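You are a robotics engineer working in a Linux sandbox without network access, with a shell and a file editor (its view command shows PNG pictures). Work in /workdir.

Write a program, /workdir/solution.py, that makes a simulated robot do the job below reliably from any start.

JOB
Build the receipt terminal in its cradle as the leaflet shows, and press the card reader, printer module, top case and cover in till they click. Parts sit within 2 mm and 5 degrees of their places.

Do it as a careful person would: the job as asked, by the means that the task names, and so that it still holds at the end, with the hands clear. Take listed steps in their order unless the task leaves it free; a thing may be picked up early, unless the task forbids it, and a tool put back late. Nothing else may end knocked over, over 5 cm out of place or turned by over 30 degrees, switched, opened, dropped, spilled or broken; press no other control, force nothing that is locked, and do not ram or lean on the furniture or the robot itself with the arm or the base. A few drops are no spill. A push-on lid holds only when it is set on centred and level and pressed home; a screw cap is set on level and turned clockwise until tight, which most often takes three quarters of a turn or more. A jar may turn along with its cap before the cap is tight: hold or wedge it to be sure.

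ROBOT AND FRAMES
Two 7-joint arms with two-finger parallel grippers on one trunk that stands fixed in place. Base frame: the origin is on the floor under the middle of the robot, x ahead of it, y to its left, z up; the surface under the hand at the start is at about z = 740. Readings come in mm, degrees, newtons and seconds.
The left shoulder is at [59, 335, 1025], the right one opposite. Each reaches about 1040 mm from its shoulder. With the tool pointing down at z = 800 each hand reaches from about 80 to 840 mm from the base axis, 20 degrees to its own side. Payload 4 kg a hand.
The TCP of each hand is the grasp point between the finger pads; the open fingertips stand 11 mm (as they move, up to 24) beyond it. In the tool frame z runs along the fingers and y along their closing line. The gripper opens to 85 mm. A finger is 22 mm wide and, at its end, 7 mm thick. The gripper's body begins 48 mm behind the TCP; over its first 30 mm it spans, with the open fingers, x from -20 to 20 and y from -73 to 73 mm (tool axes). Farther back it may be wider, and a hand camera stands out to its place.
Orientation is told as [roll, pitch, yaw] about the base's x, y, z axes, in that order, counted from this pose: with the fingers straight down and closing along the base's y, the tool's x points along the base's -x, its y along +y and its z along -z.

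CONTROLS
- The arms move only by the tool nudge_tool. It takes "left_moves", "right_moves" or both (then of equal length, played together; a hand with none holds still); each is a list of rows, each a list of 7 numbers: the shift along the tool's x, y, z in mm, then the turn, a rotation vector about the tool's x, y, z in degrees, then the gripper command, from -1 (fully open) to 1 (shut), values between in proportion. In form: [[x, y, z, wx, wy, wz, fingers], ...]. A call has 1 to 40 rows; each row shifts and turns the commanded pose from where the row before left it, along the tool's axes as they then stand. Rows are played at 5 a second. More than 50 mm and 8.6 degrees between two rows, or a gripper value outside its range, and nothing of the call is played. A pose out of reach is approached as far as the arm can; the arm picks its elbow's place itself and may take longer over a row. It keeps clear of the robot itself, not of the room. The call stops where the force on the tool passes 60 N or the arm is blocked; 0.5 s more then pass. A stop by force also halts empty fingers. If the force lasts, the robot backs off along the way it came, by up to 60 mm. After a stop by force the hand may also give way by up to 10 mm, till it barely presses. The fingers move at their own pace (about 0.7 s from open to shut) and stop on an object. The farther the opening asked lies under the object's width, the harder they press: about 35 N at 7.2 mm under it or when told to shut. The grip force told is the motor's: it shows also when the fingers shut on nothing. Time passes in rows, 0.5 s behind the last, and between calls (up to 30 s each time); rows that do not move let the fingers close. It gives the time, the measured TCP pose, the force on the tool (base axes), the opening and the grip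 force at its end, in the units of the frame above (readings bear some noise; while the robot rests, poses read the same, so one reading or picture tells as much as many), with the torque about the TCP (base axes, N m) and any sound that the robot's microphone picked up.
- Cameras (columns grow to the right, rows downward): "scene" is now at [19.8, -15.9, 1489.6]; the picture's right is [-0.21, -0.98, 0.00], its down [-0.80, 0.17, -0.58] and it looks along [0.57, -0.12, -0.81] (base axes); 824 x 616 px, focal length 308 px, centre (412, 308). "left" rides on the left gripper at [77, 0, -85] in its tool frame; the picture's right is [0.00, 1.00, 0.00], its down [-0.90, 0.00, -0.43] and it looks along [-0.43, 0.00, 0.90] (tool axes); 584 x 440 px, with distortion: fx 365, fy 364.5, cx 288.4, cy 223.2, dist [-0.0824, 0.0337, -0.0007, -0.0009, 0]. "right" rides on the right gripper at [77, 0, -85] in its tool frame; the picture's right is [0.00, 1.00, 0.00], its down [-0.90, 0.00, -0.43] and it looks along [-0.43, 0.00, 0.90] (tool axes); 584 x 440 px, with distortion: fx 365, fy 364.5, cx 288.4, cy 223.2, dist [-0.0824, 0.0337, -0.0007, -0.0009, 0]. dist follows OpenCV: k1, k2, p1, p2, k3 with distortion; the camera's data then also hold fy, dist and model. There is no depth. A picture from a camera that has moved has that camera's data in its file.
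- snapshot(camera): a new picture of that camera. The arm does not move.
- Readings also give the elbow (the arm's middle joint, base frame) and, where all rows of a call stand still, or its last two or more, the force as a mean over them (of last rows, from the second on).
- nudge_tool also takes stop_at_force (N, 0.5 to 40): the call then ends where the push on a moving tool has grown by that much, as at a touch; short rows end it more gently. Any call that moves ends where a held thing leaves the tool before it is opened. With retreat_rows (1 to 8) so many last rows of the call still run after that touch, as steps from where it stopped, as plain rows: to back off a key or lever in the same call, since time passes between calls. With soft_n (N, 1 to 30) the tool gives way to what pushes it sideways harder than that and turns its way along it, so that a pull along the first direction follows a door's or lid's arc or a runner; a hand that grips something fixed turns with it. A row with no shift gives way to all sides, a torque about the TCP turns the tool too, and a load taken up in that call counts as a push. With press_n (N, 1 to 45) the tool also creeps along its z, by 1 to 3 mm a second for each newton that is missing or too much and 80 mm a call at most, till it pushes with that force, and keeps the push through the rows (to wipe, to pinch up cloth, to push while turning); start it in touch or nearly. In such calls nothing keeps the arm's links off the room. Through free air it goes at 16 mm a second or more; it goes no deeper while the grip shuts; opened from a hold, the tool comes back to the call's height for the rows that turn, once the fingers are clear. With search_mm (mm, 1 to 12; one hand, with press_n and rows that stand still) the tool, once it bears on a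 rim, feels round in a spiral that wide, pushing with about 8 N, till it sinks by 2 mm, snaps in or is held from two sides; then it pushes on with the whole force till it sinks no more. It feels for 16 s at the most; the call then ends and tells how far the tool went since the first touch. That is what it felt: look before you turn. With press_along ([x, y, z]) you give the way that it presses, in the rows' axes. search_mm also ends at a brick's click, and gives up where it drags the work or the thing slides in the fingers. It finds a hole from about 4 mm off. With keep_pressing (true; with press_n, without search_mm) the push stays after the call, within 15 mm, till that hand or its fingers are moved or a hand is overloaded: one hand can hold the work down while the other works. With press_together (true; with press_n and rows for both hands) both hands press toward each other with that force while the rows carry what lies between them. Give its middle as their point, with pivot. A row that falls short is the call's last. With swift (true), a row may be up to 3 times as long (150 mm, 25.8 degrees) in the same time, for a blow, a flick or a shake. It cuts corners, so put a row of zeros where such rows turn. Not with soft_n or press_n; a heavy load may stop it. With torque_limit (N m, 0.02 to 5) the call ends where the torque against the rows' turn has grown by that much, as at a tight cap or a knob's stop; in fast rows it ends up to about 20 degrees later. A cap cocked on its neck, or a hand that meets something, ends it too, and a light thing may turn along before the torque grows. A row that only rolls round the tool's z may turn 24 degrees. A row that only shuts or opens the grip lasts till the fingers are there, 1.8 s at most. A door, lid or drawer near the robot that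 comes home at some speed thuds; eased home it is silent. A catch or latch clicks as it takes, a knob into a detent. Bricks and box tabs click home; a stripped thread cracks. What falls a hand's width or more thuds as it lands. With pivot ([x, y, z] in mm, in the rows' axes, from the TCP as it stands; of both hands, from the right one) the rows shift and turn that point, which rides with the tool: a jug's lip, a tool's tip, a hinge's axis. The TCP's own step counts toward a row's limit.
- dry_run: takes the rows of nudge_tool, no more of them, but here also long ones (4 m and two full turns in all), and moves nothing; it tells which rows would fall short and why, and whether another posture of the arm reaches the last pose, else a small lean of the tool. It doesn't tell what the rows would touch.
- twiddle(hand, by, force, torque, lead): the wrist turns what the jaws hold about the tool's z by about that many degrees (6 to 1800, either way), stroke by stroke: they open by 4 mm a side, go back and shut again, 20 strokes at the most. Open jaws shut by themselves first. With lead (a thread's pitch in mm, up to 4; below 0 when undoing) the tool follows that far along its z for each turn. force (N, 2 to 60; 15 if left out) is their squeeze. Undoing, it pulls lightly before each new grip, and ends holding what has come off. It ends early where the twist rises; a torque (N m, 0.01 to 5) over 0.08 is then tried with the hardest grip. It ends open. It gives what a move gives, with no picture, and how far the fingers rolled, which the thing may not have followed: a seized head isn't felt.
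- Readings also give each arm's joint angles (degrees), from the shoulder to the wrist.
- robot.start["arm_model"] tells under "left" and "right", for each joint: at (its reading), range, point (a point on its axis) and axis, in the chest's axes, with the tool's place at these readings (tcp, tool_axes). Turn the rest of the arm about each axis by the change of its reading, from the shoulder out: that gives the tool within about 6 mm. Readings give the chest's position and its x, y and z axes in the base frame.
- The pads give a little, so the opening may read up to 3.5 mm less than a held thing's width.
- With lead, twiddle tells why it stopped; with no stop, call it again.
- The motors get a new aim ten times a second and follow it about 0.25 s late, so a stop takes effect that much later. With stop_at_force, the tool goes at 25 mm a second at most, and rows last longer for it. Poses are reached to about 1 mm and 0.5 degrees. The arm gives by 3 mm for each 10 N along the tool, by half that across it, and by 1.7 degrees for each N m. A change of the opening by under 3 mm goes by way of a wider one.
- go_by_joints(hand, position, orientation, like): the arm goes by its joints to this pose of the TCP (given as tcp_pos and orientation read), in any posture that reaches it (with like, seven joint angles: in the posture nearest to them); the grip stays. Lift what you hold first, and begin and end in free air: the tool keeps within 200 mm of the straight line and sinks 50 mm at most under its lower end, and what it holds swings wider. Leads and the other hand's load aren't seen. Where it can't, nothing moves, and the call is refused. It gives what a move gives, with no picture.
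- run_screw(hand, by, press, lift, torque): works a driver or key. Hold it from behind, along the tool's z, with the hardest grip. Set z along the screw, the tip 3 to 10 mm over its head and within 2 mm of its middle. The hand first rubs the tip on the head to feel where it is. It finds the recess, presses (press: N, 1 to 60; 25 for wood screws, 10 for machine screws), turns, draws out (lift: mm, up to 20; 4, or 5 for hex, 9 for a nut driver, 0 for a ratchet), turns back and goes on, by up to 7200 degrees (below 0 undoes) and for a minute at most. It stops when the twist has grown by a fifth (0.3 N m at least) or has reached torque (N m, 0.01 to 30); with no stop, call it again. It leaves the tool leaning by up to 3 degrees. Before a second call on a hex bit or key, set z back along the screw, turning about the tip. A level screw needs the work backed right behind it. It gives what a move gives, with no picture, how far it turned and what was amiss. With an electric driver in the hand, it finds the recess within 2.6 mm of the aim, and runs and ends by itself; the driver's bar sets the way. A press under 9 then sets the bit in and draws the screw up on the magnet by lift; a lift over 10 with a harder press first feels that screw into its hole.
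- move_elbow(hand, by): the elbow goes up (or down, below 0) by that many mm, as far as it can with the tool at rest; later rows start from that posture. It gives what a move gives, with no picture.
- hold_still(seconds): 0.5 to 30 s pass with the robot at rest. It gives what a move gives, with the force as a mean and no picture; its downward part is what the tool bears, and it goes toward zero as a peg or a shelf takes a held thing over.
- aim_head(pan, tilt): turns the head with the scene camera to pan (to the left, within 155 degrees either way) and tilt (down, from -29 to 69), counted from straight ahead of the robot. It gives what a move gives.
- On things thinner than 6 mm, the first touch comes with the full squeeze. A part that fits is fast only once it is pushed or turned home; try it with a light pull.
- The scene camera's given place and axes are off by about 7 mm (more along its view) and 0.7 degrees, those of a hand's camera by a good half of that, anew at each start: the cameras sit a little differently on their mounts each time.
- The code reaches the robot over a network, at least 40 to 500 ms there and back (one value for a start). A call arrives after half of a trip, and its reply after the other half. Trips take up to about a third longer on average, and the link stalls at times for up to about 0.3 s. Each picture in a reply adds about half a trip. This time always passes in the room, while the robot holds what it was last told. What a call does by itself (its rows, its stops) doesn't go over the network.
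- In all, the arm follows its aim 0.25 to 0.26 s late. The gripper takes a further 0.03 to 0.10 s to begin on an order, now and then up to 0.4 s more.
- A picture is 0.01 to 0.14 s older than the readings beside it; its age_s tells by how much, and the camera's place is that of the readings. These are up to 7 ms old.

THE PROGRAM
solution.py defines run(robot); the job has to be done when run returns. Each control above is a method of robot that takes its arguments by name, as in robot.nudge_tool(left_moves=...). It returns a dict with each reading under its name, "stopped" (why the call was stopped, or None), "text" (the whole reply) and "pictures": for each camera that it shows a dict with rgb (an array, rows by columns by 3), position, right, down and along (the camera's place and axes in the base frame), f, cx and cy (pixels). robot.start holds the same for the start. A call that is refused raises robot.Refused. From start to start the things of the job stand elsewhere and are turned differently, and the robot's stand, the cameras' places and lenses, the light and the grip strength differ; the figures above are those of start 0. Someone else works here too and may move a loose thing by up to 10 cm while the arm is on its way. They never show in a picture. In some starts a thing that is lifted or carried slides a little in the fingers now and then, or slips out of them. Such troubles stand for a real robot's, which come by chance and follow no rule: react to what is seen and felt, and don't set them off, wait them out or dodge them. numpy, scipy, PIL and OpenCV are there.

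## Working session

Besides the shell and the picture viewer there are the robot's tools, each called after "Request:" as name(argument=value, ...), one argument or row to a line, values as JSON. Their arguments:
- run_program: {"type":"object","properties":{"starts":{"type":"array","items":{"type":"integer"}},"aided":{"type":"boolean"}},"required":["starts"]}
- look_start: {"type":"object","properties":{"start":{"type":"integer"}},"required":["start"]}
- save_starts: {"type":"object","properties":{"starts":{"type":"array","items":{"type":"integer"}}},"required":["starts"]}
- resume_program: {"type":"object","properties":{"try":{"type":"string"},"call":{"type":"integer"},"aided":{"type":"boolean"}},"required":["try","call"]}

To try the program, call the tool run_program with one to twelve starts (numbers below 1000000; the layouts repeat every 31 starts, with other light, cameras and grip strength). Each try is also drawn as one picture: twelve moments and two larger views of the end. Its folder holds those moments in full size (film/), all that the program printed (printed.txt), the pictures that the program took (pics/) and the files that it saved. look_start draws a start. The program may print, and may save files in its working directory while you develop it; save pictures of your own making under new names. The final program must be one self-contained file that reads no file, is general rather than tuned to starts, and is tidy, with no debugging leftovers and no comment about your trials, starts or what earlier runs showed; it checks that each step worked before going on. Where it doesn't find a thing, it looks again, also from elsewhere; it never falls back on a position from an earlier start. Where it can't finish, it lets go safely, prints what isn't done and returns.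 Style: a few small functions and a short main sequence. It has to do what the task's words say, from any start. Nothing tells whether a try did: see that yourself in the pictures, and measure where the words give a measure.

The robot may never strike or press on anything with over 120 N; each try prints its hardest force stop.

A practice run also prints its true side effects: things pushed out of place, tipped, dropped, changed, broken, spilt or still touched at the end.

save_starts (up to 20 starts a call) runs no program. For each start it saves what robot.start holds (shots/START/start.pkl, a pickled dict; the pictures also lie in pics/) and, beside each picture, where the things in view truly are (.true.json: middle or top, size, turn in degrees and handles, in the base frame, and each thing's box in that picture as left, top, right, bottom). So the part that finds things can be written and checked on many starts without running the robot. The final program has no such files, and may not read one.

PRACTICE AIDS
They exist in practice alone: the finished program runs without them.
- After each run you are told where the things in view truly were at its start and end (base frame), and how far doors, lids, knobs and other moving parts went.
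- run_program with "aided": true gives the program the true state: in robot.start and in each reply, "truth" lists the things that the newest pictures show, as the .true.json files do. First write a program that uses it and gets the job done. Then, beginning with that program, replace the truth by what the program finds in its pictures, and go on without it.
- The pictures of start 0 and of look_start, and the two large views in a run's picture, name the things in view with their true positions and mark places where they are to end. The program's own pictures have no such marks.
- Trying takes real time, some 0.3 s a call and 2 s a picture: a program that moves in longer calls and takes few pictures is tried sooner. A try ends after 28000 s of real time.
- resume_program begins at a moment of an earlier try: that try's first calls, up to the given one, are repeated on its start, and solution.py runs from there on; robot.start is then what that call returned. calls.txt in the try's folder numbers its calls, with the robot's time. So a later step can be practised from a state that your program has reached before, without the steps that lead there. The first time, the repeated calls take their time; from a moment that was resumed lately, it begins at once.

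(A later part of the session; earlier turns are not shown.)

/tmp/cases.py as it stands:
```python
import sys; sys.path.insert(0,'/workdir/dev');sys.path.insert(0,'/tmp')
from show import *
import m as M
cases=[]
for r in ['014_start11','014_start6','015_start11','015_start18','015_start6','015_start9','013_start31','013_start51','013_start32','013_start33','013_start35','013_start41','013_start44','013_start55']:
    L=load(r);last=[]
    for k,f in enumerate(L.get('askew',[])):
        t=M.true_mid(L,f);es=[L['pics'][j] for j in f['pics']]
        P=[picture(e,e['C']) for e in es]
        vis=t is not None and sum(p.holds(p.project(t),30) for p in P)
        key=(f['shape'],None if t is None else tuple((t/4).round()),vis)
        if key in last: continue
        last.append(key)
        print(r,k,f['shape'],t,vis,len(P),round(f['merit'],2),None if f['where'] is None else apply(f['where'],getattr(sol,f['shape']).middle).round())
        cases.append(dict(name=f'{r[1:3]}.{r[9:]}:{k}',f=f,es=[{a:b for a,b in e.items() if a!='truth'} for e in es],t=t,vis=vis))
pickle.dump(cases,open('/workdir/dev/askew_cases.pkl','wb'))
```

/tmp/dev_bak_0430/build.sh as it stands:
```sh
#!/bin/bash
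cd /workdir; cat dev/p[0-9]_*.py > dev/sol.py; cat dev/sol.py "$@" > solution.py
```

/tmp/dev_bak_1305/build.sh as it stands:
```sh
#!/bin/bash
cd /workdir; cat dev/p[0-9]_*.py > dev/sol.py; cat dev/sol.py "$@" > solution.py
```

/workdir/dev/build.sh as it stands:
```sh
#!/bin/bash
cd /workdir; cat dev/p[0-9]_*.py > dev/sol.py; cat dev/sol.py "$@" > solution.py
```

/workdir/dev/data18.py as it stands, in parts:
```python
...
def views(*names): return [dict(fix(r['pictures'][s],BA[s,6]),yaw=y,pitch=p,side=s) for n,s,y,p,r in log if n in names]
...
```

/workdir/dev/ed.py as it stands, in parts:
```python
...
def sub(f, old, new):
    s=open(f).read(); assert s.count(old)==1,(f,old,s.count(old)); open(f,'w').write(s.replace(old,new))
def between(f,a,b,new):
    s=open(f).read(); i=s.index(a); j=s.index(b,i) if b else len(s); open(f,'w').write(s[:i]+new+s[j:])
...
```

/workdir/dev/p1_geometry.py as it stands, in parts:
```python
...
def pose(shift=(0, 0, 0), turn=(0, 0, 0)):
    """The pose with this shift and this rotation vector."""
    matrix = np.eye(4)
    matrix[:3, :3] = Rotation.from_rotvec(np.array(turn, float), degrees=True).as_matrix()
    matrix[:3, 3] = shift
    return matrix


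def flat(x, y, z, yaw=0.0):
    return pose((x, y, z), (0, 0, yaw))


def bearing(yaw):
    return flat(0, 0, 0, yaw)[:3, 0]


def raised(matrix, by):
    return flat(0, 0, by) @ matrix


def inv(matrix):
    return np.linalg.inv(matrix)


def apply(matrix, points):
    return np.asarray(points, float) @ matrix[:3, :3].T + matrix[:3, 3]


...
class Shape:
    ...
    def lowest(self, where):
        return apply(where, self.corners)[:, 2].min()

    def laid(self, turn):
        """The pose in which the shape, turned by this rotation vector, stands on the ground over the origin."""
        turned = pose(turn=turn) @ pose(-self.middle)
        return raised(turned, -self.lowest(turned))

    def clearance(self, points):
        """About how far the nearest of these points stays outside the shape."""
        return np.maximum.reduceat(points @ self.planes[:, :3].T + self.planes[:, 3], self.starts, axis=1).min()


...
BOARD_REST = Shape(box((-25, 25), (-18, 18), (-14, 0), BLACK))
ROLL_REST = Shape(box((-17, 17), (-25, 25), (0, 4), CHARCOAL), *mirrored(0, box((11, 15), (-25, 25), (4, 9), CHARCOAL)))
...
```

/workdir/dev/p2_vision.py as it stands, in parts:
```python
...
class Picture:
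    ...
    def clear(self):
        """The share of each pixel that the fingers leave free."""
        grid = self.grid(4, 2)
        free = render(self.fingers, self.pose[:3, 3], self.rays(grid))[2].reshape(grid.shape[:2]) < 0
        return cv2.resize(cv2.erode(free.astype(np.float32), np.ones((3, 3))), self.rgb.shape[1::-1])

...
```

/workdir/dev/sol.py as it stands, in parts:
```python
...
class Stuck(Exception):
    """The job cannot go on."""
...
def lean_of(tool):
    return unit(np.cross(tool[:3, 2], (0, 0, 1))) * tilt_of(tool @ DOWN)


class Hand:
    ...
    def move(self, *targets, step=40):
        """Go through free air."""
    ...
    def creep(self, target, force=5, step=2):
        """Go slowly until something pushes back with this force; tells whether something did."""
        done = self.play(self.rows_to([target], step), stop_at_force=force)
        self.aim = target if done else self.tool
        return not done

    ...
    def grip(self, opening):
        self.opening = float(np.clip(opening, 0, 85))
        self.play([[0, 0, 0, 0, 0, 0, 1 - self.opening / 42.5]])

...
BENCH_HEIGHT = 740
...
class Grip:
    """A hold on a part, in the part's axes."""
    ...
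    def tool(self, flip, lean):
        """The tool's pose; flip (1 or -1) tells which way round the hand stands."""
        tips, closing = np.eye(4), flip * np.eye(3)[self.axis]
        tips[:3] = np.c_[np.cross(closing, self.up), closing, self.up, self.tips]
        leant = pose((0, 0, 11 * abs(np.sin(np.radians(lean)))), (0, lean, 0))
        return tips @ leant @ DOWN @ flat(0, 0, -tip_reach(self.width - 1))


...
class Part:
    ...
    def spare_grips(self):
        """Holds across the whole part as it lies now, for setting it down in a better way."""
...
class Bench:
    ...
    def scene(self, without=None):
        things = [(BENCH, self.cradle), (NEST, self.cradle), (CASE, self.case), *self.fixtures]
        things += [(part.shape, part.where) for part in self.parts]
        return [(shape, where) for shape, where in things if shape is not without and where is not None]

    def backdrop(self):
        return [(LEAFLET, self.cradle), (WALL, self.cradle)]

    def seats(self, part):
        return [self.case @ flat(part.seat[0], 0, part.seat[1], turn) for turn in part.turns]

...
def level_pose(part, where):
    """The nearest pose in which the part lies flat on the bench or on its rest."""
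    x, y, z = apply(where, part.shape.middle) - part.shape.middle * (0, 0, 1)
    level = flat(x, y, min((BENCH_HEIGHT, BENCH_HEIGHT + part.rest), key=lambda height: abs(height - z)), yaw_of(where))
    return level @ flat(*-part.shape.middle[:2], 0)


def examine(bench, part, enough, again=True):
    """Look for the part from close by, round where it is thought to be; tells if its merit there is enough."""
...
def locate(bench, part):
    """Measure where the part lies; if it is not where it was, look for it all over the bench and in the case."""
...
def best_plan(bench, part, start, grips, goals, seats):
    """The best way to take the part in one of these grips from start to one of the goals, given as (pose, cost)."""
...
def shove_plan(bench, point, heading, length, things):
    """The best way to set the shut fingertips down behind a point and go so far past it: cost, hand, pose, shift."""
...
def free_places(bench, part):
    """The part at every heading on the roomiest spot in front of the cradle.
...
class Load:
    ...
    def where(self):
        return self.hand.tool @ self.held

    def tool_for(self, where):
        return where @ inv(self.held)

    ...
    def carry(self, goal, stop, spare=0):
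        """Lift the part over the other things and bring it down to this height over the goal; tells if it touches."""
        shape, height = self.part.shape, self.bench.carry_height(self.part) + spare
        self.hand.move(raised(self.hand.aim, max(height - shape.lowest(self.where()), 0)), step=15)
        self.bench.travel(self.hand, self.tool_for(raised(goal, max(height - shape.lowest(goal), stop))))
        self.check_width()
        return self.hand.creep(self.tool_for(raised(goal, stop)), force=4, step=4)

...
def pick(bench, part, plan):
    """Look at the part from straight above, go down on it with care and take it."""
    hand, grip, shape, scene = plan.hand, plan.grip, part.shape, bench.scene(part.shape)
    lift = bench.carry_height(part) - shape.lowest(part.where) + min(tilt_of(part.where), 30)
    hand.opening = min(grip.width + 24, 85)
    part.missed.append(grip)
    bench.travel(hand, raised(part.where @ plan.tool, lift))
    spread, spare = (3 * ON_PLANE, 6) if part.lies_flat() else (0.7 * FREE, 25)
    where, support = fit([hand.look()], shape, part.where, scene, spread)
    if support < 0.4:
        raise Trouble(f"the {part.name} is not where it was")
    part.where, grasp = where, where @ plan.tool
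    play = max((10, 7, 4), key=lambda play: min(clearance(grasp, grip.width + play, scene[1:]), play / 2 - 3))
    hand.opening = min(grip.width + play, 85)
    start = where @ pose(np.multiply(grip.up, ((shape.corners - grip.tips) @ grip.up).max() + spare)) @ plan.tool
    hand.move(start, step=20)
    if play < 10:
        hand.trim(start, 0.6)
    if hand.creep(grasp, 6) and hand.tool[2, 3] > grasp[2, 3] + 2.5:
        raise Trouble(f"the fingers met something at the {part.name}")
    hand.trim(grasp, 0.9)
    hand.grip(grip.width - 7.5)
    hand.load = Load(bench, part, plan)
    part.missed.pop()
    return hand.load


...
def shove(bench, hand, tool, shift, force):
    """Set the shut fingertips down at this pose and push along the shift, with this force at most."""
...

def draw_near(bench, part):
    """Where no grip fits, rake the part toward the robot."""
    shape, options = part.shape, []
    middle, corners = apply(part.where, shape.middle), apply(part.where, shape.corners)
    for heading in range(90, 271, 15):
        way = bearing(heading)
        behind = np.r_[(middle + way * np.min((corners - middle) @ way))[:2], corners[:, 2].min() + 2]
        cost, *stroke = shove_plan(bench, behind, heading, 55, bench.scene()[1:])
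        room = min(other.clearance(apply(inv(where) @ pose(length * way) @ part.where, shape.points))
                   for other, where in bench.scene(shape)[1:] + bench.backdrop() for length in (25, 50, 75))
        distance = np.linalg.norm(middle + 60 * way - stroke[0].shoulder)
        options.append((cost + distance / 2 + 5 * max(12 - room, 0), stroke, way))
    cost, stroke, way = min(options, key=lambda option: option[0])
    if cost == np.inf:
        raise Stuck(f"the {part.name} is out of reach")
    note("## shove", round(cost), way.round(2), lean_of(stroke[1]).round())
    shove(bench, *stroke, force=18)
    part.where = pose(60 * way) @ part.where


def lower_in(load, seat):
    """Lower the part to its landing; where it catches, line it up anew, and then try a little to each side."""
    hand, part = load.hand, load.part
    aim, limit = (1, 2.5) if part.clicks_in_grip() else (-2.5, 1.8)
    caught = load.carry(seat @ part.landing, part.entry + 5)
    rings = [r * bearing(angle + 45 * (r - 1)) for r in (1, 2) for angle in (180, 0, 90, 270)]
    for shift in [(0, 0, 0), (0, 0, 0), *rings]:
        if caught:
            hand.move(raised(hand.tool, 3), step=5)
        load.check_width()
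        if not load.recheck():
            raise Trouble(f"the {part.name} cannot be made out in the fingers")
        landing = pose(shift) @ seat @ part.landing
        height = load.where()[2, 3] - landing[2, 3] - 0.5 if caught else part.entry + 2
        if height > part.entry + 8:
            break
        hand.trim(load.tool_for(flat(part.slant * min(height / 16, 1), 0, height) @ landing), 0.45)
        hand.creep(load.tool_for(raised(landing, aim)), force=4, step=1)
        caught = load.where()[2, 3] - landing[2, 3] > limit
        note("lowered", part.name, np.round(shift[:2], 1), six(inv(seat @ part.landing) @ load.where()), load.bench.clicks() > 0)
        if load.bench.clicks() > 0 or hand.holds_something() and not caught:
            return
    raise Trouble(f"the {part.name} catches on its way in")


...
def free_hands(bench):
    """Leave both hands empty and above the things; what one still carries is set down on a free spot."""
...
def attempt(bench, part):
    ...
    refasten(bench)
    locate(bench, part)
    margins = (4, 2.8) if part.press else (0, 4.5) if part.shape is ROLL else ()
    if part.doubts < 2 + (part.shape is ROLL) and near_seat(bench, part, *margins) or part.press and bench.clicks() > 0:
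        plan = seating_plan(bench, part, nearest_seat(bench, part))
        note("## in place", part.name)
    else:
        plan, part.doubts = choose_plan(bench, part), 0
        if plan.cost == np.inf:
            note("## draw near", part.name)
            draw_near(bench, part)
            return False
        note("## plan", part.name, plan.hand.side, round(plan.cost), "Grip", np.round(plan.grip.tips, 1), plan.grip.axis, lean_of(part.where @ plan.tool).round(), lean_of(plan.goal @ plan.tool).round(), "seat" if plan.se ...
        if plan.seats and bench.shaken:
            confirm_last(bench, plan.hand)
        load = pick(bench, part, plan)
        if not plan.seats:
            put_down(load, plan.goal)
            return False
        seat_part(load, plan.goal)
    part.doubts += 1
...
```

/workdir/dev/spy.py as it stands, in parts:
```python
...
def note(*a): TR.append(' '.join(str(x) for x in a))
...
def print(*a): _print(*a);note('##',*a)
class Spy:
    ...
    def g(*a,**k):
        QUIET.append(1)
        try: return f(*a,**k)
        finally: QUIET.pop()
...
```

```bash
cd /workdir; grep -n 'calibrated\|spotted\|roll rest\|inspect' runs/036_start123/trace.txt | cut -c1-200; grep -n -A45 'DROP top case' runs/036_start123/trace.txt | cut -c1-190; sed -n 415,426p runs/036_start125/trace.txt | cut -c1-160; sed -n '1,5p;740,750p' runs/036_start123/calls.txt; cat dev/ed.py dev/sum.sh; sed -n 1,60p dev/show.py
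```

```text
35:calibrated right [ -1.08  -2.43 -10.06   0.13  -0.03  -0.18] [594.73 -89.91 740.     0.     0.     0.03] 0.21
50:calibrated left [ 1.81  3.26  2.28  0.37  0.14 -0.04] [594.73 -89.91 740.     0.     0.     0.02] 0.19
51:spotted card reader [389.77  22.88 740.     0.     0.   -29.12] 0.92
52:spotted battery [513.71 216.44 740.     0.     0.   -89.63] 0.88
53:spotted main board [589.02 118.6  754.     0.     0.     8.76] 0.82
54:spotted keypad [ 394.05 -118.22  740.      0.      0.      1.05] 0.92
55:spotted display [ 561.52 -480.39  740.     -0.     -0.    -97.83] 0.93
56:spotted top case [ 552.99 -349.02  740.      0.      0.      2.28] 0.8
57:spotted paper roll [ 641.7   272.75  740.     -0.     -0.   -117.89] 0.96
58:spotted cover [ 687.5  -267.68  740.     -0.     -0.   -174.32] 0.94
59:spotted printer module [647.73  27.06 740.     0.     0.    93.27] 0.78
60:roll rest [104.06 270.18   0.     0.     0.     0.45] 0.95
199:inspect card reader [-0.1   0.21 -0.08  0.48 -0.19  0.73] 0.88 case [-0.14  0.29  0.    0.    0.    0.02]
366:inspect battery [-0.06 -0.34  0.08 -0.81  0.55  0.25] 0.85 case [-0.56  0.24  0.    0.    0.    0.06]
453:inspect battery [-0.18 -0.3   0.13 -0.61  0.79  0.26] 0.85 case [-0.49  0.13  0.    0.    0.    0.09]
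487:inspect main board [-0.47  0.12 -0.11 -0.75  0.52 -0.06] 0.74 case [-0.91  0.09  0.    0.    0.   -0.06]
574:inspect main board [-0.51  0.19  0.41  0.51  0.28 -0.29] 0.76 case [-0.62  0.12  0.    0.    0.    0.03]
608:inspect printer module [ 0.92 -0.25  0.91 -0.34 -1.23  0.02] 0.68 case [-0.72 -0.06  0.    0.    0.   -0.04]
757:inspect keypad [ 0.07 -0.02  0.2  -0.11 -0.49  0.35] 0.9 case [-0.87  0.15  0.    0.    0.   -0.02]
846:inspect keypad [ 0.2  -0.03 -0.19 -0.02 -0.47  0.3 ] 0.86 case [-0.91  0.16  0.    0.    0.   -0.03]
885:inspect display [-0.13  0.27 -0.01  0.05  0.18 -0.11] 0.87 case [-0.57  0.15  0.    0.    0.   -0.03]
964:spotted top case [497.62  49.68 740.     0.     0.   179.04] 0.34
1058:spotted top case [498.04  51.06 740.     0.     0.   179.59] 0.35
1137:spotted top case [432.19 304.06 740.     0.     0.   -74.74] 0.18
1195:spotted top case [434.76 303.76 740.     0.     0.   -75.07] 0.18
1253:spotted top case [667.48  73.34 740.    -0.    -0.   -90.17] 0.21
908:## DROP top case 37
909-## Starting again: dropped on purpose.
910-747 r 7 582.4 -46.1 868.5 | -0.5 0.3 -126.4 F 0.3 0.0 0.3 w 85.2  
911-749 pic 159 right [582.3 -45.8 868.7] F [0.05, -0.18, 0.03]
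912-750 r 15 552.3 -55.8 868.8 | -0.2 0.0 -6.6 F 0.2 0.9 -0.2 w 85.2  
913-752 pic 160 right [552.6 -56.7 868.8] F [0.09, -0.11, -0.25]
914-   fit 215 pic 159 TOP_CASE [-3.08 -6.95  0.    0.    0.    6.89] s 0.18
915-   fit 216 pic 159 TOP_CASE [-1.12  7.42  0.    0.    0.   -3.89] s 0.19
916-   fit 217 pic 159 TOP_CASE [-0.3  -2.04  0.    0.    0.    1.42] s 0.24
917-close top case [572.13 -65.88 740.     0.     0.   178.06] 0.0
918-753 r 8 551.6 -13.8 932.9 | -0.1 -0.1 -66.9 F 0.1 0.1 -0.1 w 85.2  
919-755 pic 161 right [551.4 -13.8 932.5] F [0.22, -0.06, 0.0]
920-756 r 23 590.2 -102.4 932.8 | -0.3 -0.1 113.2 F -0.4 0.5 -0.3 w 85.2  
921-758 pic 162 right [ 590.3 -102.4  933. ] F [0.23, 0.01, 0.05]
922-   askewno 8 pics 159
923-askew top case [562.03  49.4  743.75   0.03  -2.65  -0.46] 0.47
924-   fit 218 pic 159 TOP_CASE [0.06 0.43 0.   0.   0.   0.01] s 0.39
925-   fit 219 pic 159 TOP_CASE [-4.7  -0.09  0.    0.    0.   -0.32] s 0.3
926-level [561.37  49.82 740.     0.     0.    -0.45] 0.37
927-759 r 11 400.6 -437.9 959.2 | 0.2 -0.1 113.5 F 0.1 0.2 -0.6 w 85.2  
928-760 l 12 572.5 35.1 869.0 | -0.2 -0.2 125.3 F -0.1 0.6 0.3 w 84.7  
929-762 pic 163 left [572.4  35.1 868.6] F [-0.24, 0.24, -0.02]
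930-763 l 15 543.4 48.2 867.4 | 0.1 0.0 5.4 F -0.1 0.4 0.7 w 84.7  
931-765 pic 164 left [543.4  48.2 867.7] F [-0.04, 0.07, -0.3]
932-   fit 220 pic 163 TOP_CASE [0.02 0.68 0.   0.   0.   0.51] s 0.32
933-   fit 221 pic 163 TOP_CASE [-4.58 -0.94  0.    0.    0.    1.13] s 0.32
934-   fit 222 pic 163 TOP_CASE [-4.53 -0.22  0.    0.    0.    0.62] s 0.32
935-close top case [561.33  50.08 740.     0.     0.     0.06] 0.35
936-766 l 8 541.5 6.4 932.2 | 0.4 0.2 65.7 F 0.0 -0.2 -0.5 w 84.7  
937-768 pic 165 left [541.4   6.4 932.5] F [0.08, -0.24, 0.03]
938-769 l 23 581.6 92.3 932.7 | 0.2 0.0 -114.6 F 0.3 0.4 -1.2 w 84.7  
939-771 pic 166 left [581.6  92.3 932.8] F [0.11, -0.11, -0.11]
940-   askewno 9 pics 163
941-askew top case [561.97  49.17 743.2   -0.98  -2.56  -0.48] 0.47
942-   fit 223 pic 163 TOP_CASE [0.13 0.65 0.   0.   0.   0.68] s 0.39
943-   fit 224 pic 163 TOP_CASE [-4.8  -0.92  0.    0.    0.    1.09] s 0.3
944-level [561.41  50.1  740.     0.     0.     0.23] 0.37
945-772 l 29 419.8 339.9 1005.1 | -0.1 0.0 15.1 F 0.6 0.8 -0.3 w 84.7  
946-774 pic 167 left [ 419.9  339.9 1005.1] F [0.1, -0.11, 0.06]
947-775 l 6 648.6 331.1 1003.4 | 0.0 0.1 15.2 F -0.2 -0.5 0.3 w 84.7  
948-777 pic 168 left [ 648.3  331.  1003.6] F [-0.05, -0.03, -0.01]
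949-778 l 6 651.2 108.3 1006.1 | 0.1 0.0 0.0 F -0.3 0.4 -0.2 w 84.7  
950-780 pic 169 left [ 650.8  108.4 1005.4] F [-0.28, -0.11, 0.02]
951-781 l 6 418.1 113.4 1005.2 | -0.1 -0.2 0.0 F 0.3 0.3 -0.6 w 84.7  
952-782 l 1 421.0 109.4 1004.1 | 0.0 0.1 0.0 F -0.3 -0.9 -0.6 w 84.7  
953-784 pic 170 left [ 420.9  109.4 1004.2] F [0.01, 0.11, 0.46]
   fit 92 pic 81 BOARD [ 0.09  0.07  0.    0.    0.   -0.  ] s 0.73
   fit 93 pic 81 BOARD [-0.07 -0.04  0.23 -1.27 -0.49  0.01] s 0.78
354 r 4 495.6 104.8 819.4 | -0.1 -0.1 -21.9 F 1.0 0.7 -0.8 w 56.2  
355 r 7 609.4 -125.1 818.8 | 3.5 -3.0 -15.2 F 0.0 -0.2 1.0 w 56.2  
356 r 1 609.9 -125.4 819.0 | 3.4 -3.1 -14.7 F 0.7 0.2 0.6 w 63.4  
## DROP main board 34
## Starting again: dropped on purpose.
359 r 4 609.4 -125.6 849.3 | 3.4 -3.1 -14.7 F 0.3 -0.8 0.0 w 63.4  
360 r 15 623.0 -112.2 870.4 | 0.0 -0.3 -134.2 F 0.4 0.1 0.3 w 84.9  
362 pic 82 right [ 623.  -112.1  870.5] F [-0.13, -0.24, -0.04]
363 r 15 593.4 -120.9 870.4 | 0.2 -0.2 -14.4 F -0.4 0.7 0.4 w 84.9  
365 pic 83 right [ 593.5 -120.7  870.9] F [-0.05, -0.2, 0.09]
1 2.2 s go_by_joints
2 6.3 s go_by_joints
3 7.4 s nudge_tool
4 8.9 s nudge_tool
5 10.0 s hold_still
740 1502.0 s hold_still
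741 1502.2 s snapshot
742 1505.8 s nudge_tool
743 1508.0 s nudge_tool
744 1509.1 s nudge_tool
745 1510.3 s hold_still
746 1511.5 s hold_still
747 1513.6 s nudge_tool
748 1514.8 s hold_still
749 1515.0 s snapshot
750 1519.0 s nudge_tool
import glob
def sub(f, old, new):
    s=open(f).read(); assert s.count(old)==1,(f,old,s.count(old)); open(f,'w').write(s.replace(old,new))
def between(f,a,b,new):
    s=open(f).read(); i=s.index(a); j=s.index(b,i) if b else len(s); open(f,'w').write(s[:i]+new+s[j:])
p1,p2,p3,p4,p5,p6=[glob.glob(f'/workdir/dev/p{k}_*.py')[0] for k in range(1,7)]
#!/bin/bash
# compact per-part summary of a run
for d in /workdir/runs/$1*; do echo "== $(basename $d)"; python - $d <<'P'
import sys,re
out=''
for l in open(sys.argv[1]+'/trace.txt'):
    l=re.sub(r'np.float64\(([^)]*)\),?',r'\1',l);l=re.sub(r'\[ +','[',re.sub(r' +',' ',l.strip()));n=[float(x) for m in re.findall(r'\[([^\]]*)\]',l) for x in m.split()] if not l[:1].isdigit() and not l.startswith('##') else []
    f=lambda *k:','.join(f'{n[i]:.1f}' for i in k)
    if l.startswith('## plan'): w=l.split(' Grip')[0].split();out+=f"\n{w[2][:5]} {w[-2][0]}{w[-1]} {'' if l.endswith('seat') else 'STAGE'+l.split('Grip')[1]}"
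    elif l.startswith('## Starting again: dropped on'): pass
    elif l.startswith('##'): out+='\n  '+l
    elif l.startswith('in hand') and (max(map(abs,n[:3]))>.7 or max(map(abs,n[3:]))>1.2 or float(l.split()[-1])<.5): out+=f' SLID({f(0,1,2,3,4,5)} s{l.split()[-1]})'
    elif l.startswith('askewno'): out+=f" #{l.split()[1]}p{l.split()[3]}"
    elif l.startswith('askew'): out+=f" ASKEW({f(0,1,2,3,4,5) if n else ''} m{l.split()[-1]})"
    elif l.startswith('level'): out+=f' lv{l.split()[-1]}'
    elif l.startswith('lowered'): out+=f' L({f(2,3,4)})'+'!'*l.endswith('True')
    elif l.startswith(('pushed','fingertips')): out+=(f' F({f(2)})' if l[0]=='f' else ' P')+'!'*l.endswith('True')
    elif l.startswith('inspect'): out+=f" I({f(0,1,2)} t{max(map(abs,n[3:6])):.1f} s{l.split('] ')[1].split()[0]} c{f(6,7)})"
    elif l.startswith('spotted') and float(l.split()[-1])<.62 or l.startswith('close') and .45<float(l.split()[-1])<.65: out+='\n  '+l
print(out)
P
done
import sys; sys.path.insert(0,'/workdir/dev')
from logs import *
import sol
def load(run):
    f=glob.glob(f'/workdir/runs/{run}*/log.pkl')[0];L=pickle.load(open(f,'rb'))
    for e in L['pics']: e['data']['rgb']=cv2.imdecode(e['data']['rgb'],1)
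    return L
def fitview(L,k,size=500,edges=True,half=None):
    f=L['fits'][k];e=L['pics'][f['pic']];p=picture(e,e['C'])
    return overlay(p,getattr(sol,f['shape']),f['where'],[(getattr(sol,a),b) for a,b in f['scene']],size,half,f"fit{k} pic{f['pic']} s{f['support']:.2f}",edges)
def picview(L,k,size=500,crop=440):
    im=L['pics'][k]['data']['rgb'][220-crop//2:220+crop//2,292-crop//2:292+crop//2][::-1,::-1]
    im=cv2.resize(im,(size,size),interpolation=cv2.INTER_CUBIC);cv2.putText(im,f'pic{k}',(4,16),0,.5,(255,255,0),1);return im
if __name__=='__main__':
    L=load(sys.argv[1]);ims=[]
    for a in sys.argv[2:]:
        ims.append(fitview(L,int(a[1:])) if a[0]=='f' else fitview(L,int(a[1:]),edges=False) if a[0]=='g' else picview(L,int(a[1:]),crop=440 if a[0]=='p' else 300))
    sheet(ims,'/workdir/v/a.png',min(4,len(ims)) if len(ims)!=6 else 3)
```

```bash
cd /workdir; cat > dev/mkres.py <<'E'
# usage: mkres.py run call "part name" -> dev/resume.py (state from trace.txt; the part is where the next askew/close line saw it)
import sys,re
run,call,name=sys.argv[1],int(sys.argv[2]),sys.argv[3]
num=lambda l:[[float(x) for x in m.split()] for m in re.findall(r'\[([^\]]*)\]',l)]
C={};P={};case=[0]*6;past=False;rest=None
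for l in open(f'/workdir/runs/{run}/trace.txt'):
    w=l.split()
    if w and w[0].isdigit() and int(w[0])>call: past=True
    if past:
        if l.startswith('close '+name): P[name]=num(l)[0];break
        continue
    if l.startswith('calibrated'): C[w[1]],cradle=num(l)
    if l.startswith('spotted'):
        n=l[8:].split(' [')[0];P[n]=num(l)[0]
        if n=='main board' and rest is None: rest=P[n]
    if l.startswith('roll rest'): rr=num(l)[0]
    if l.startswith('inspect'): case=num(l)[1]
open('/workdir/dev/resume.py','w').write(f'''
def get_bearings(bench):
    T=lambda s:pose(s[:3],s[3:]);C={C};P={P}
    bench.cradle=T({cradle});bench.case=bench.cradle@T({case});bench.fixtures=[(BOARD_REST,T({rest})),(ROLL_REST,bench.cradle@T({rr}))];seated=True;bench.shaken=True
    for h in bench.hands: h.correction=T(C[h.side]);h.opening=min(h.width,85)
    for p in bench.parts:
        seated&=p.name!='{name}';p.where=bench.seats(p)[0] if seated else T(P[p.name]);p.seated=seated
        if p.name=='{name}': p.where=raised(p.where,30)
        bench.hands[0].clicks+=bool(seated and p.press)
    free_hands(bench)
_install=install
def install(bench,part):
    if not part.seated and (part.name=='{name}' or not next(p for p in bench.parts if p.name=='{name}').seated): _install(bench,part)
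''')
E
python dev/mkres.py 036_start123 746 "top case"; cat >> dev/resume.py <<'E'
def attempt(bench,part):
    part.where=flat(561.4,50,770,0);examine(bench,part,0.5)
    h=bench.hands[0];bench.views(h,np.array([561.4,50,760]),(140,50,-40,-130),150)
    raise Stuck('enough')
E
bash dev/build.sh dev/spy.py dev/resume.py
```

```text
(no output)
```

Request:
resume_program(
  try="036_start123",
  call=746,
  aided=true,
)

```text
start 123: the program ran to its end; ended at 1572 s after 32 calls; force stops 0; side effects: none; picture: runs/039_start123/film.png
truly, at the start (base frame, mm): green battery middle [514.0, 217.0, 749.0], turned -179.0 degrees; main board middle [589.0, 119.0, 757.0], turned -81.0 degrees; keypad middle [395.0, -118.0, 746.0], turned -89.0 degrees; display middle [562.0, -480.0, 745.0], turned 172.0 degrees; small paper roll middle [642.0, 272.0, 755.0], turned -28.0 degrees; card reader middle [390.0, 23.0, 745.0], turned -119.0 degrees; terminal printer module middle [649.0, 27.0, 756.0], turned 3.0 degrees; top case middle [553.0, -349.0, 756.0], turned -88.0 degrees; printer cover middle [688.0, -268.0, 757.0], turned 96.0 degrees; board rest middle [589.0, 119.0, 747.0], turned 7.0 degrees; bottom case middle [595.0, -90.0, 765.0], turned -90.0 degrees; roll rest middle [700.0, 180.0, 744.0], turned 0.0 degrees
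truly, at the end (base frame, mm): green battery middle [515.0, 217.0, 749.0], turned -180.0 degrees; main board middle [578.0, -93.0, 783.0], turned -61.0 degrees; keypad middle [395.0, -118.0, 746.0], turned -89.0 degrees; display middle [562.0, -480.0, 745.0], turned 172.0 degrees; small paper roll middle [642.0, 272.0, 755.0], turned -28.0 degrees; card reader middle [509.0, -90.0, 766.0], turned 0.0 degrees; terminal printer module middle [659.0, -90.0, 779.0], turned -80.0 degrees; top case middle [553.0, -349.0, 756.0], turned -88.0 degrees; printer cover middle [688.0, -268.0, 757.0], turned 96.0 degrees; module nest middle [555.0, -625.0, 750.0], turned -86.0 degrees; bare printer module middle [678.0, -670.0, 756.0], turned 82.0 degrees; board rest middle [589.0, 119.0, 747.0], turned 7.0 degrees
Stopped: enough. Not done: top case, paper roll, cover.
```

```bash
cd /workdir; cat > dev/upset.py <<'E'


# ======== development: put one part in a bad pose on purpose, then install that part only
def upset(bench,name,turn,spot,stop=0):
    part=next(p for p in bench.parts if p.name==name)
    for _ in range(4):
        try:
            free_hands(bench);locate(bench,part)
            if spot is None:
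                base=free_places(bench,part)[0][:3,3]
                goals=[(flat(base[0],base[1],740,yaw)@part.shape.laid(turn),0) for yaw in range(0,360,30)]
            else: goals=[(bench.cradle@flat(*spot,0)@part.shape.laid(turn)@pose(part.shape.middle,(0,0,a))@pose(-part.shape.middle),0) for a in (0,180)]
            grips=[Grip(g.tips,g.axis,g.width,54) for g in part.grips]+list(part.spare_grips())
            plan=best_plan(bench,part,part.where,grips,[(raised(g,stop),c) for g,c in goals],False)
            note('## UPSET',name,plan.cost,plan.grip)
            load=pick(bench,part,plan);load.carry(plan.goal,20,40);load.hand.creep(load.tool_for(raised(plan.goal,-3)),force=2,step=2)
            load.hand.grip(85);load.hand.load=None;part.where=level_pose(part,load.where())
            load.hand.move(pose(-60*load.hand.tool[:3,2])@load.hand.aim,step=8);load.hand.move(raised(load.hand.aim,100));part.where=raised(part.where,5)
            return part
        except Trouble as t: print(t)
_get=get_bearings;_install=install;ONLY=[]
def get_bearings(bench):
    _get(bench)
    for case in CASES:
        part=upset(bench,*case);bench.shaken=True;_install(bench,part)
def install(bench,part): pass
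E
echo "CASES=[('main board',(46,0,0),(0,-58)),('top case',(0,-104,0),None)]" > dev/cases.py
bash dev/build.sh dev/spy.py dev/upset.py dev/cases.py
```

```text
(no output)
```

```bash
cd /workdir; sed -i 's/load.hand.grip(85);/load.hand.grip(load.hand.width+8);/' dev/upset.py
echo "CASES=[('main board',(46,0,0),(0,-58),12),('top case',(0,-104,0),None)]" > dev/cases.py
PYTHONPATH=dev python - <<'E'
from ed import *
between(p6,'def draw_near','def lower_in','''def draw_near(bench, part):
    """Where no grip fits well, rake the part by its foot toward the robot; tells whether the hand has room to."""
    shape, options = part.shape, []
    corners = apply(part.where, shape.corners)
    foot = corners[corners[:, 2] < corners[:, 2].min() + 10].mean(0)
    for heading in range(90, 271, 15):
        way = bearing(heading)
        behind = np.r_[(foot + way * np.min((corners - foot) @ way))[:2], corners[:, 2].min() + 2]
        cost, *stroke = shove_plan(bench, behind, heading, 55, bench.scene()[1:])
        room = min(other.clearance(apply(inv(where) @ pose(length * way) @ part.where, shape.points))
                   for other, where in bench.scene(shape)[1:] + bench.backdrop() for length in (25, 50, 75))
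        distance = np.linalg.norm(foot + 60 * way - stroke[0].shoulder)
        options.append((cost + distance / 2 + 5 * max(12 - room, 0), stroke, way))
    cost, stroke, way = min(options, key=lambda option: option[0])
    if cost < np.inf:
        note("## shove", round(cost), way.round(2), lean_of(stroke[1]).round())
        shove(bench, *stroke, force=18)
        part.where, part.missed = pose(60 * way) @ part.where, []
    return cost < np.inf


''')
sub(p6,'''        if plan.cost == np.inf:
            note("## draw near", part.name)
            draw_near(bench, part)
            return False
''','''        cramped = plan.cost + 60 * len(part.missed) > 250 and part.shape.lowest(part.where) < BENCH_HEIGHT + 3
        if (cramped or plan.cost == np.inf) and draw_near(bench, part):
            return False
        if plan.cost == np.inf:
            raise Stuck(f"the {part.name} is out of reach")
''')
sub(p6,'part.missed.pop()','part.missed.clear()')
E
bash dev/build.sh dev/spy.py dev/upset.py dev/cases.py; grep -h '## plan' runs/03[2-6]*/trace.txt | sed 's/Grip.*//' | awk '$NF>100' | sort | uniq -c | sort -k1nr | head -30
```

```text
      1 ## plan battery left 217 
      1 ## plan battery right 129 
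      1 ## plan card reader left 161 
      1 ## plan card reader left 169 
      1 ## plan card reader left 210 
      1 ## plan card reader left 271 
      1 ## plan card reader right 130 
      1 ## plan card reader right 139 
      1 ## plan card reader right 218 
      1 ## plan card reader right 264 
      1 ## plan card reader right 265 
      1 ## plan card reader right 288 
      1 ## plan main board right 338 
      1 ## plan main board right 352 
      1 ## plan main board right 355 
      1 ## plan main board right 386 
      1 ## plan main board right 389 
      1 ## plan main board right 445 
      1 ## plan main board right 456 
      1 ## plan main board right 478 
      1 ## plan main board right 483 
      1 ## plan main board right 535 
      1 ## plan main board right 541 
```

Request:
run_program(
  starts=[125,123],
  aided=true,
)

```text
start 125: the program ran to its end; ended at 1434 s after 527 calls; force stops 0; side effects: tm top is still touched; picture: runs/040_start125/film.png
truly, at the start (base frame, mm): green battery middle [456.0, -43.0, 749.0], turned 139.0 degrees; main board middle [495.0, 106.0, 757.0], turned -112.0 degrees; keypad middle [463.0, -245.0, 746.0], turned 124.0 degrees; display middle [624.0, -226.0, 745.0], turned 108.0 degrees; small paper roll middle [638.0, 1.0, 755.0], turned 170.0 degrees; card reader middle [779.0, 21.0, 745.0], turned -33.0 degrees; terminal printer module middle [633.0, 261.0, 756.0], turned 28.0 degrees; top case middle [640.0, -374.0, 756.0], turned 106.0 degrees; printer cover middle [738.0, -212.0, 757.0], turned -85.0 degrees; board rest middle [495.0, 106.0, 747.0], turned -24.0 degrees; bottom case middle [645.0, -90.0, 765.0], turned -90.0 degrees; roll rest middle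 [750.0, 180.0, 744.0], turned 0.0 degrees
truly, at the end (base frame, mm): green battery middle [456.0, -43.0, 749.0], turned 139.0 degrees; main board middle [609.0, -89.0, 773.0], turned -90.0 degrees; keypad middle [463.0, -246.0, 746.0], turned 124.0 degrees; display middle [618.0, -229.0, 745.0], turned 114.0 degrees; small paper roll middle [638.0, 1.0, 755.0], turned 170.0 degrees; card reader middle [779.0, 21.0, 745.0], turned -33.0 degrees; terminal printer module middle [633.0, 261.0, 756.0], turned 28.0 degrees; top case middle [407.0, -444.0, 947.0], turned -129.0 degrees; printer cover middle [738.0, -212.0, 757.0], turned -85.0 degrees; module nest middle [605.0, -625.0, 750.0], turned -86.0 degrees; board rest middle [495.0, 106.0, 747.0], turned -24.0 degrees
Starting again: the fingers met something at the main board.
Starting again: the fingers met something at the main board.
Starting again: the fingers met something at the main board.
Stopped: the top case is not to be seen. Not done: card reader, battery, printer module, keypad, display, top case, paper roll, cover.

start 123: the program ran to its end; ended at 528 s after 266 calls; force stops 0; side effects: none; picture: runs/040_start123/film.png
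truly, at the start (base frame, mm): green battery middle [514.0, 217.0, 749.0], turned -179.0 degrees; main board middle [589.0, 119.0, 757.0], turned -81.0 degrees; keypad middle [395.0, -118.0, 746.0], turned -89.0 degrees; display middle [562.0, -480.0, 745.0], turned 172.0 degrees; small paper roll middle [642.0, 272.0, 755.0], turned -28.0 degrees; card reader middle [390.0, 23.0, 745.0], turned -119.0 degrees; terminal printer module middle [649.0, 27.0, 756.0], turned 3.0 degrees; top case middle [553.0, -349.0, 756.0], turned -88.0 degrees; printer cover middle [688.0, -268.0, 757.0], turned 96.0 degrees; board rest middle [589.0, 119.0, 747.0], turned 7.0 degrees; bottom case middle [595.0, -90.0, 765.0], turned -90.0 degrees; roll rest middle [700.0, 180.0, 744.0], turned 0.0 degrees
truly, at the end (base frame, mm): green battery middle [514.0, 217.0, 749.0], turned -179.0 degrees; main board middle [559.0, -90.0, 773.0], turned -90.0 degrees; keypad middle [395.0, -118.0, 746.0], turned -89.0 degrees; display middle [562.0, -480.0, 745.0], turned 172.0 degrees; small paper roll middle [642.0, 272.0, 755.0], turned -28.0 degrees; card reader middle [390.0, 23.0, 745.0], turned -119.0 degrees; terminal printer module middle [649.0, 27.0, 756.0], turned 3.0 degrees; top case middle [553.0, -349.0, 756.0], turned -88.0 degrees; printer cover middle [688.0, -268.0, 757.0], turned 96.0 degrees; module nest middle [555.0, -625.0, 750.0], turned -86.0 degrees; bare printer module middle [678.0, -670.0, 756.0], turned 82.0 degrees; board rest middle [589.0, 119.0, 747.0], turned 7.0 degrees; bottom case middle [595.0, -90.0, 765.0], turned -90.0 degrees
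Starting again: the fingers met something at the main board.
Stopped: 'NoneType' object has no attribute 'width'. Not done: card reader, battery, printer module, keypad, display, top case, paper roll, cover.
```

```bash
cd /workdir; bash dev/sum.sh 040 | cut -c1-330; grep -A28 'UPSET top' runs/040_start125/trace.txt | cut -c1-200; ls -la runs/040_start125/log.pkl
```

```text
== 040_start123

  ## UPSET main board 13.838676068361991 Grip(tips=(0, 0, -4), axis=1, width=56, lean=54, cost=0, up=(0, 0, 1)) #0p24 ASKEW(596.7,-155.8,755.5,-1.1,50.8,-172.6 m0.78) lv0.47
  ## shove 356 [-1. 0. 0.] [0. -0. 0.] #1p28 ASKEW(587.5,-163.2,745.7,1.4,-15.7,176.2 m0.81) lv0.6
  ## shove 370 [-1. 0. 0.] [0. -0. 0.] #2p32 ASKEW(586.3,-166.5,745.6,1.7,-13.6,173.3 m0.82) lv0.58
main r249 STAGE [-0. 0. -1.] 1 [10. 7. -0.] [6. -0. 0.] [364.76 170.34 740. 0. 0. 90. ]
  ## Starting again: the fingers met something at the main board.
  close main board [589.28 -168.24 740. 0. 0. 174.36] 0.56 #3p37 ASKEW(585.9,-166.8,745.6,1.1,-13.4,173.8 m0.81) lv0.6
  ## shove 368 [-1. 0. 0.] [0. -0. 0.] #4p41 ASKEW(585.0,-169.4,745.7,1.7,-12.3,170.8 m0.82) lv0.58
main r114 STAGE [-38. 0. -1.] 1 [11. 21. -0.] [21. -0. 0.] [364.76 170.34 740. 0. 0. 90. ] SLID(-1.1,0.1,0.1,0.0,0.3,0.0 s0.8)
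main l5  L(-0.2,-0.2,-0.5) I(-0.0,-0.4,0.0 t0.6 s0.73 c-0.4,0.0)
  ## UPSET top case inf None
  ## Stopped: 'NoneType' object has no attribute 'width'. Not done: card reader, battery, printer module, keypad, display, top case, paper roll, cover.
== 040_start125

  ## UPSET main board 25.162157792740764 Grip(tips=(38.0 0.0 -4.5), axis=np.int64(1), width=56.0 lean=45, cost=13.2, up=array([0., 0., 1.])) #0p24 ASKEW(646.2,-151.3,758.8,41.1,1.0,3.5 m0.76) lv0.45
  ## shove 418 [-0.5 0.87 0. ] [0. -0. 0.] #1p28 ASKEW(632.2,-142.7,761.8,49.8,0.3,1.3 m0.71) lv0.29
  ## shove 406 [-0.71 0.71 0. ] [0. -9. 0.] #2p32 ASKEW(618.9,-140.5,762.0,52.6,0.1,0.6 m0.72) lv0.14
main l205 STAGE [-0. -6. 3.5] 2 [-37. -0. 0.] [35. 20. -0.] [396.38 207.77 761.29 17.04 -63.58 -137.91]
  ## Starting again: the fingers met something at the main board. #3p37 ASKEW(618.1,-142.3,762.6,52.2,-0.2,0.6 m0.71) lv0.31
  ## shove 402 [-0.71 0.71 0. ] [0. -0. 0.] #4p41 ASKEW(603.1,-143.1,761.3,50.0,0.2,0.9 m0.71) lv0.18
main l244 STAGE [-0. -6. 3.5] 2 [-40. -0. 0.] [35. 20. -0.] [396.38 207.77 761.29 17.04 -63.58 -137.91]
  ## Starting again: the fingers met something at the main board. #5p46 ASKEW(603.2,-142.1,762.3,52.3,-0.1,0.5 m0.72) lv0.37
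  ## shove 384 [-0.97 0.26 0. ] [0. -0. 0.] #6p50 ASKEW(581.8,-141.1,762.0,52.6,-0.3,-0.1 m0.73) lv0.12
main l242 STAGE [38. -6. 3.5] 2 [-37. 0. 0.] [35. 20. -0.] [396.38 207.77 761.29 17.04 -63.58 -137.91]
  ## Starting again: the fingers met something at the main board. #7p55 ASKEW(581.9,-145.1,761.3,48.7,-1.3,-2.4 m0.73) lv0.41
  ## shove 344 [-1. 0. 0.] [15. -0. 0.]
  close main board [514.21 -160.72 754. 0. 0. -0.58] 0.49 #8p59 ASKEW(514.6,-165.7,750.6,20.9,-0.4,0.0 m0.82) lv0.53
  ## shove 328 [-0.97 -0.26 0. ] [15. -18. 0.]
  close main board [456.23 -165.72 754. 0. 0. -4.63] 0.53 #9p63 ASKEW(457.8,-167.9,740.9,0.0,-0.1,-4.6 m0.86) lv0.84
main l47 STAGE [-38. 0. -1.] 1 [0. -0. 0.] [0. -0. 0.] [395.05 210.07 740. 0. 0. 30. ]
main l9  L(0.2,0.3,-0.2) I(0.1,-0.1,0.8 t1.1 s0.67 c-0.6,0.2)
  ## UPSET top case 63.25966089069499 Grip(tips=(-7, 0, 18), axis=1, width=78, lean=54, cost=0, up=(0, 0, 1)) #10p83 ASKEW(545.9,49.0,819.4,-151.7,38.1,49.7 m0.07) lv0.0
  spotted top case [734.59 -340.72 740. 0. 0. 75.1 ] 0.19 #11p95 ASKEW(510.5,55.0,825.9,66.4,84.5,117.5 m0.03) lv-0.0 #12p99 ASKEW(610.0,-90.1,774.8,0.5,-0.9,0.4 m-0.0) lv0.0
  spotted top case [735.52 -339.55 740. 0. 0. 75.07] 0.18 #13p111 ASKEW(529.0,-78.7,816.8,102.4,24.9,-112.0 m0.26) lv0.0 #14p115 ASKEW(610.7,-90.0,774.2,0.1,0.1,-0.3 m-0.0) lv-0.0
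  spotted top case [726.64 -367.65 740. -0. -0. -108.21] 0.18
  ## Stopped: the top case is not to be seen. Not done: card reader, battery, printer module, keypad, display, top case, paper roll, cover.
## UPSET top case 63.25966089069499 Grip(tips=(-7, 0, 18), axis=1, width=78, lean=54, cost=0, up=(0, 0, 1))
365 r 18 635.4 -375.5 838.6 | -0.1 54.0 -164.5 F 0.6 0.5 -0.2 w 84.7  
367 pic 81 right [ 635.4 -375.4  838.5] F [0.11, 0.14, -0.26]
   fit 82 pic 81 TOP_CASE [0.51 0.16 0.   0.   0.   0.04] s 0.95
368 r 3 635.7 -375.8 794.1 | 0.0 54.0 -164.4 F 0.6 0.5 0.1 w 84.7  
369 r 10 stop_a=6 635.1 -376.2 773.8 | -0.1 54.0 -164.5 F -0.5 -0.1 -0.5 w 84.7  
370 r 1 635.1 -376.0 774.8 | -0.1 54.0 -164.5 F 0.4 0.1 0.3 w 84.7  
371 r 1 635.3 -375.9 775.8 | -0.1 54.1 -164.6 F 0.0 -0.7 2.3 w 78.2  
373 pic 82 right [ 635.3 -375.6  775.8] F [0.1, -1.27, 2.81]
   fit 83 pic 82 TOP_CASE [-0.63 -0.11  0.    0.    0.   -0.13] s 0.82
   fit 84 pic 82 TOP_CASE [ 0.15  0.02  0.39  0.07 -0.36  0.01] s 0.88
374 r 7 636.7 -375.9 880.1 | -0.1 54.0 -164.5 F 0.3 0.2 -0.8 w 78.2  
375 r 16 403.4 192.2 908.7 | 0.3 -49.7 120.0 F -1.3 -0.7 -0.4 w 78.2  
376 r 1 405.6 192.3 910.5 | 0.1 -50.0 119.8 F 0.0 0.6 0.3 w 78.2  
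377 r 22 stop_a=4 405.4 192.0 827.4 | 0.2 -50.0 119.7 F -0.4 -1.0 -0.3 w 78.2  
378 r 12 stop_a=2 405.7 191.2 808.5 | 0.0 -50.0 119.8 F 0.5 1.3 1.7 w 78.2 FORCE 
379 r 1 405.7 191.3 808.4 | 0.5 -49.5 119.5 F -0.1 0.9 0.4 w 85.5  
380 r 8 429.1 152.7 848.4 | 0.4 -49.5 119.5 F -0.4 -0.7 -0.9 w 85.5  
381 r 3 428.0 153.6 948.4 | 0.4 -49.3 119.6 F 0.1 -0.6 -0.7 w 85.5  
382 r 16 401.1 -439.5 963.6 | 0.0 0.0 119.9 F -0.3 -0.4 -0.2 w 85.5  
383 r 1 400.5 -440.0 959.5 | 0.2 0.1 119.9 F 0.1 -0.4 -0.4 w 85.5  
384 l 12 408.4 194.5 869.0 | -0.2 -0.2 134.7 F 0.4 -0.6 -0.1 w 85.1  
386 pic 83 left [408.6 194.7 869.4] F [-0.02, -0.05, 0.01]
387 l 16 377.7 204.7 869.1 | -0.1 -0.1 14.4 F -0.5 -0.1 -0.1 w 85.1  
389 pic 84 left [377.6 203.9 868.8] F [0.19, -0.1, -0.16]
   fit 85 pic 83 TOP_CASE [-1.02 -1.13  0.    0.    0.    1.05] s 0.0
   fit 86 pic 83 TOP_CASE [-1.48 -1.19  0.    0.    0.   -0.31] s 0.0
   fit 87 pic 83 TOP_CASE [-0.99 -0.83  0.    0.    0.    0.43] s 0.0
close top case [393.61 209.46 740.     0.     0.   -57.9 ] 0.0
-rw-r--r-- 1 agent agent 43422562 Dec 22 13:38 runs/040_start125/log.pkl
```

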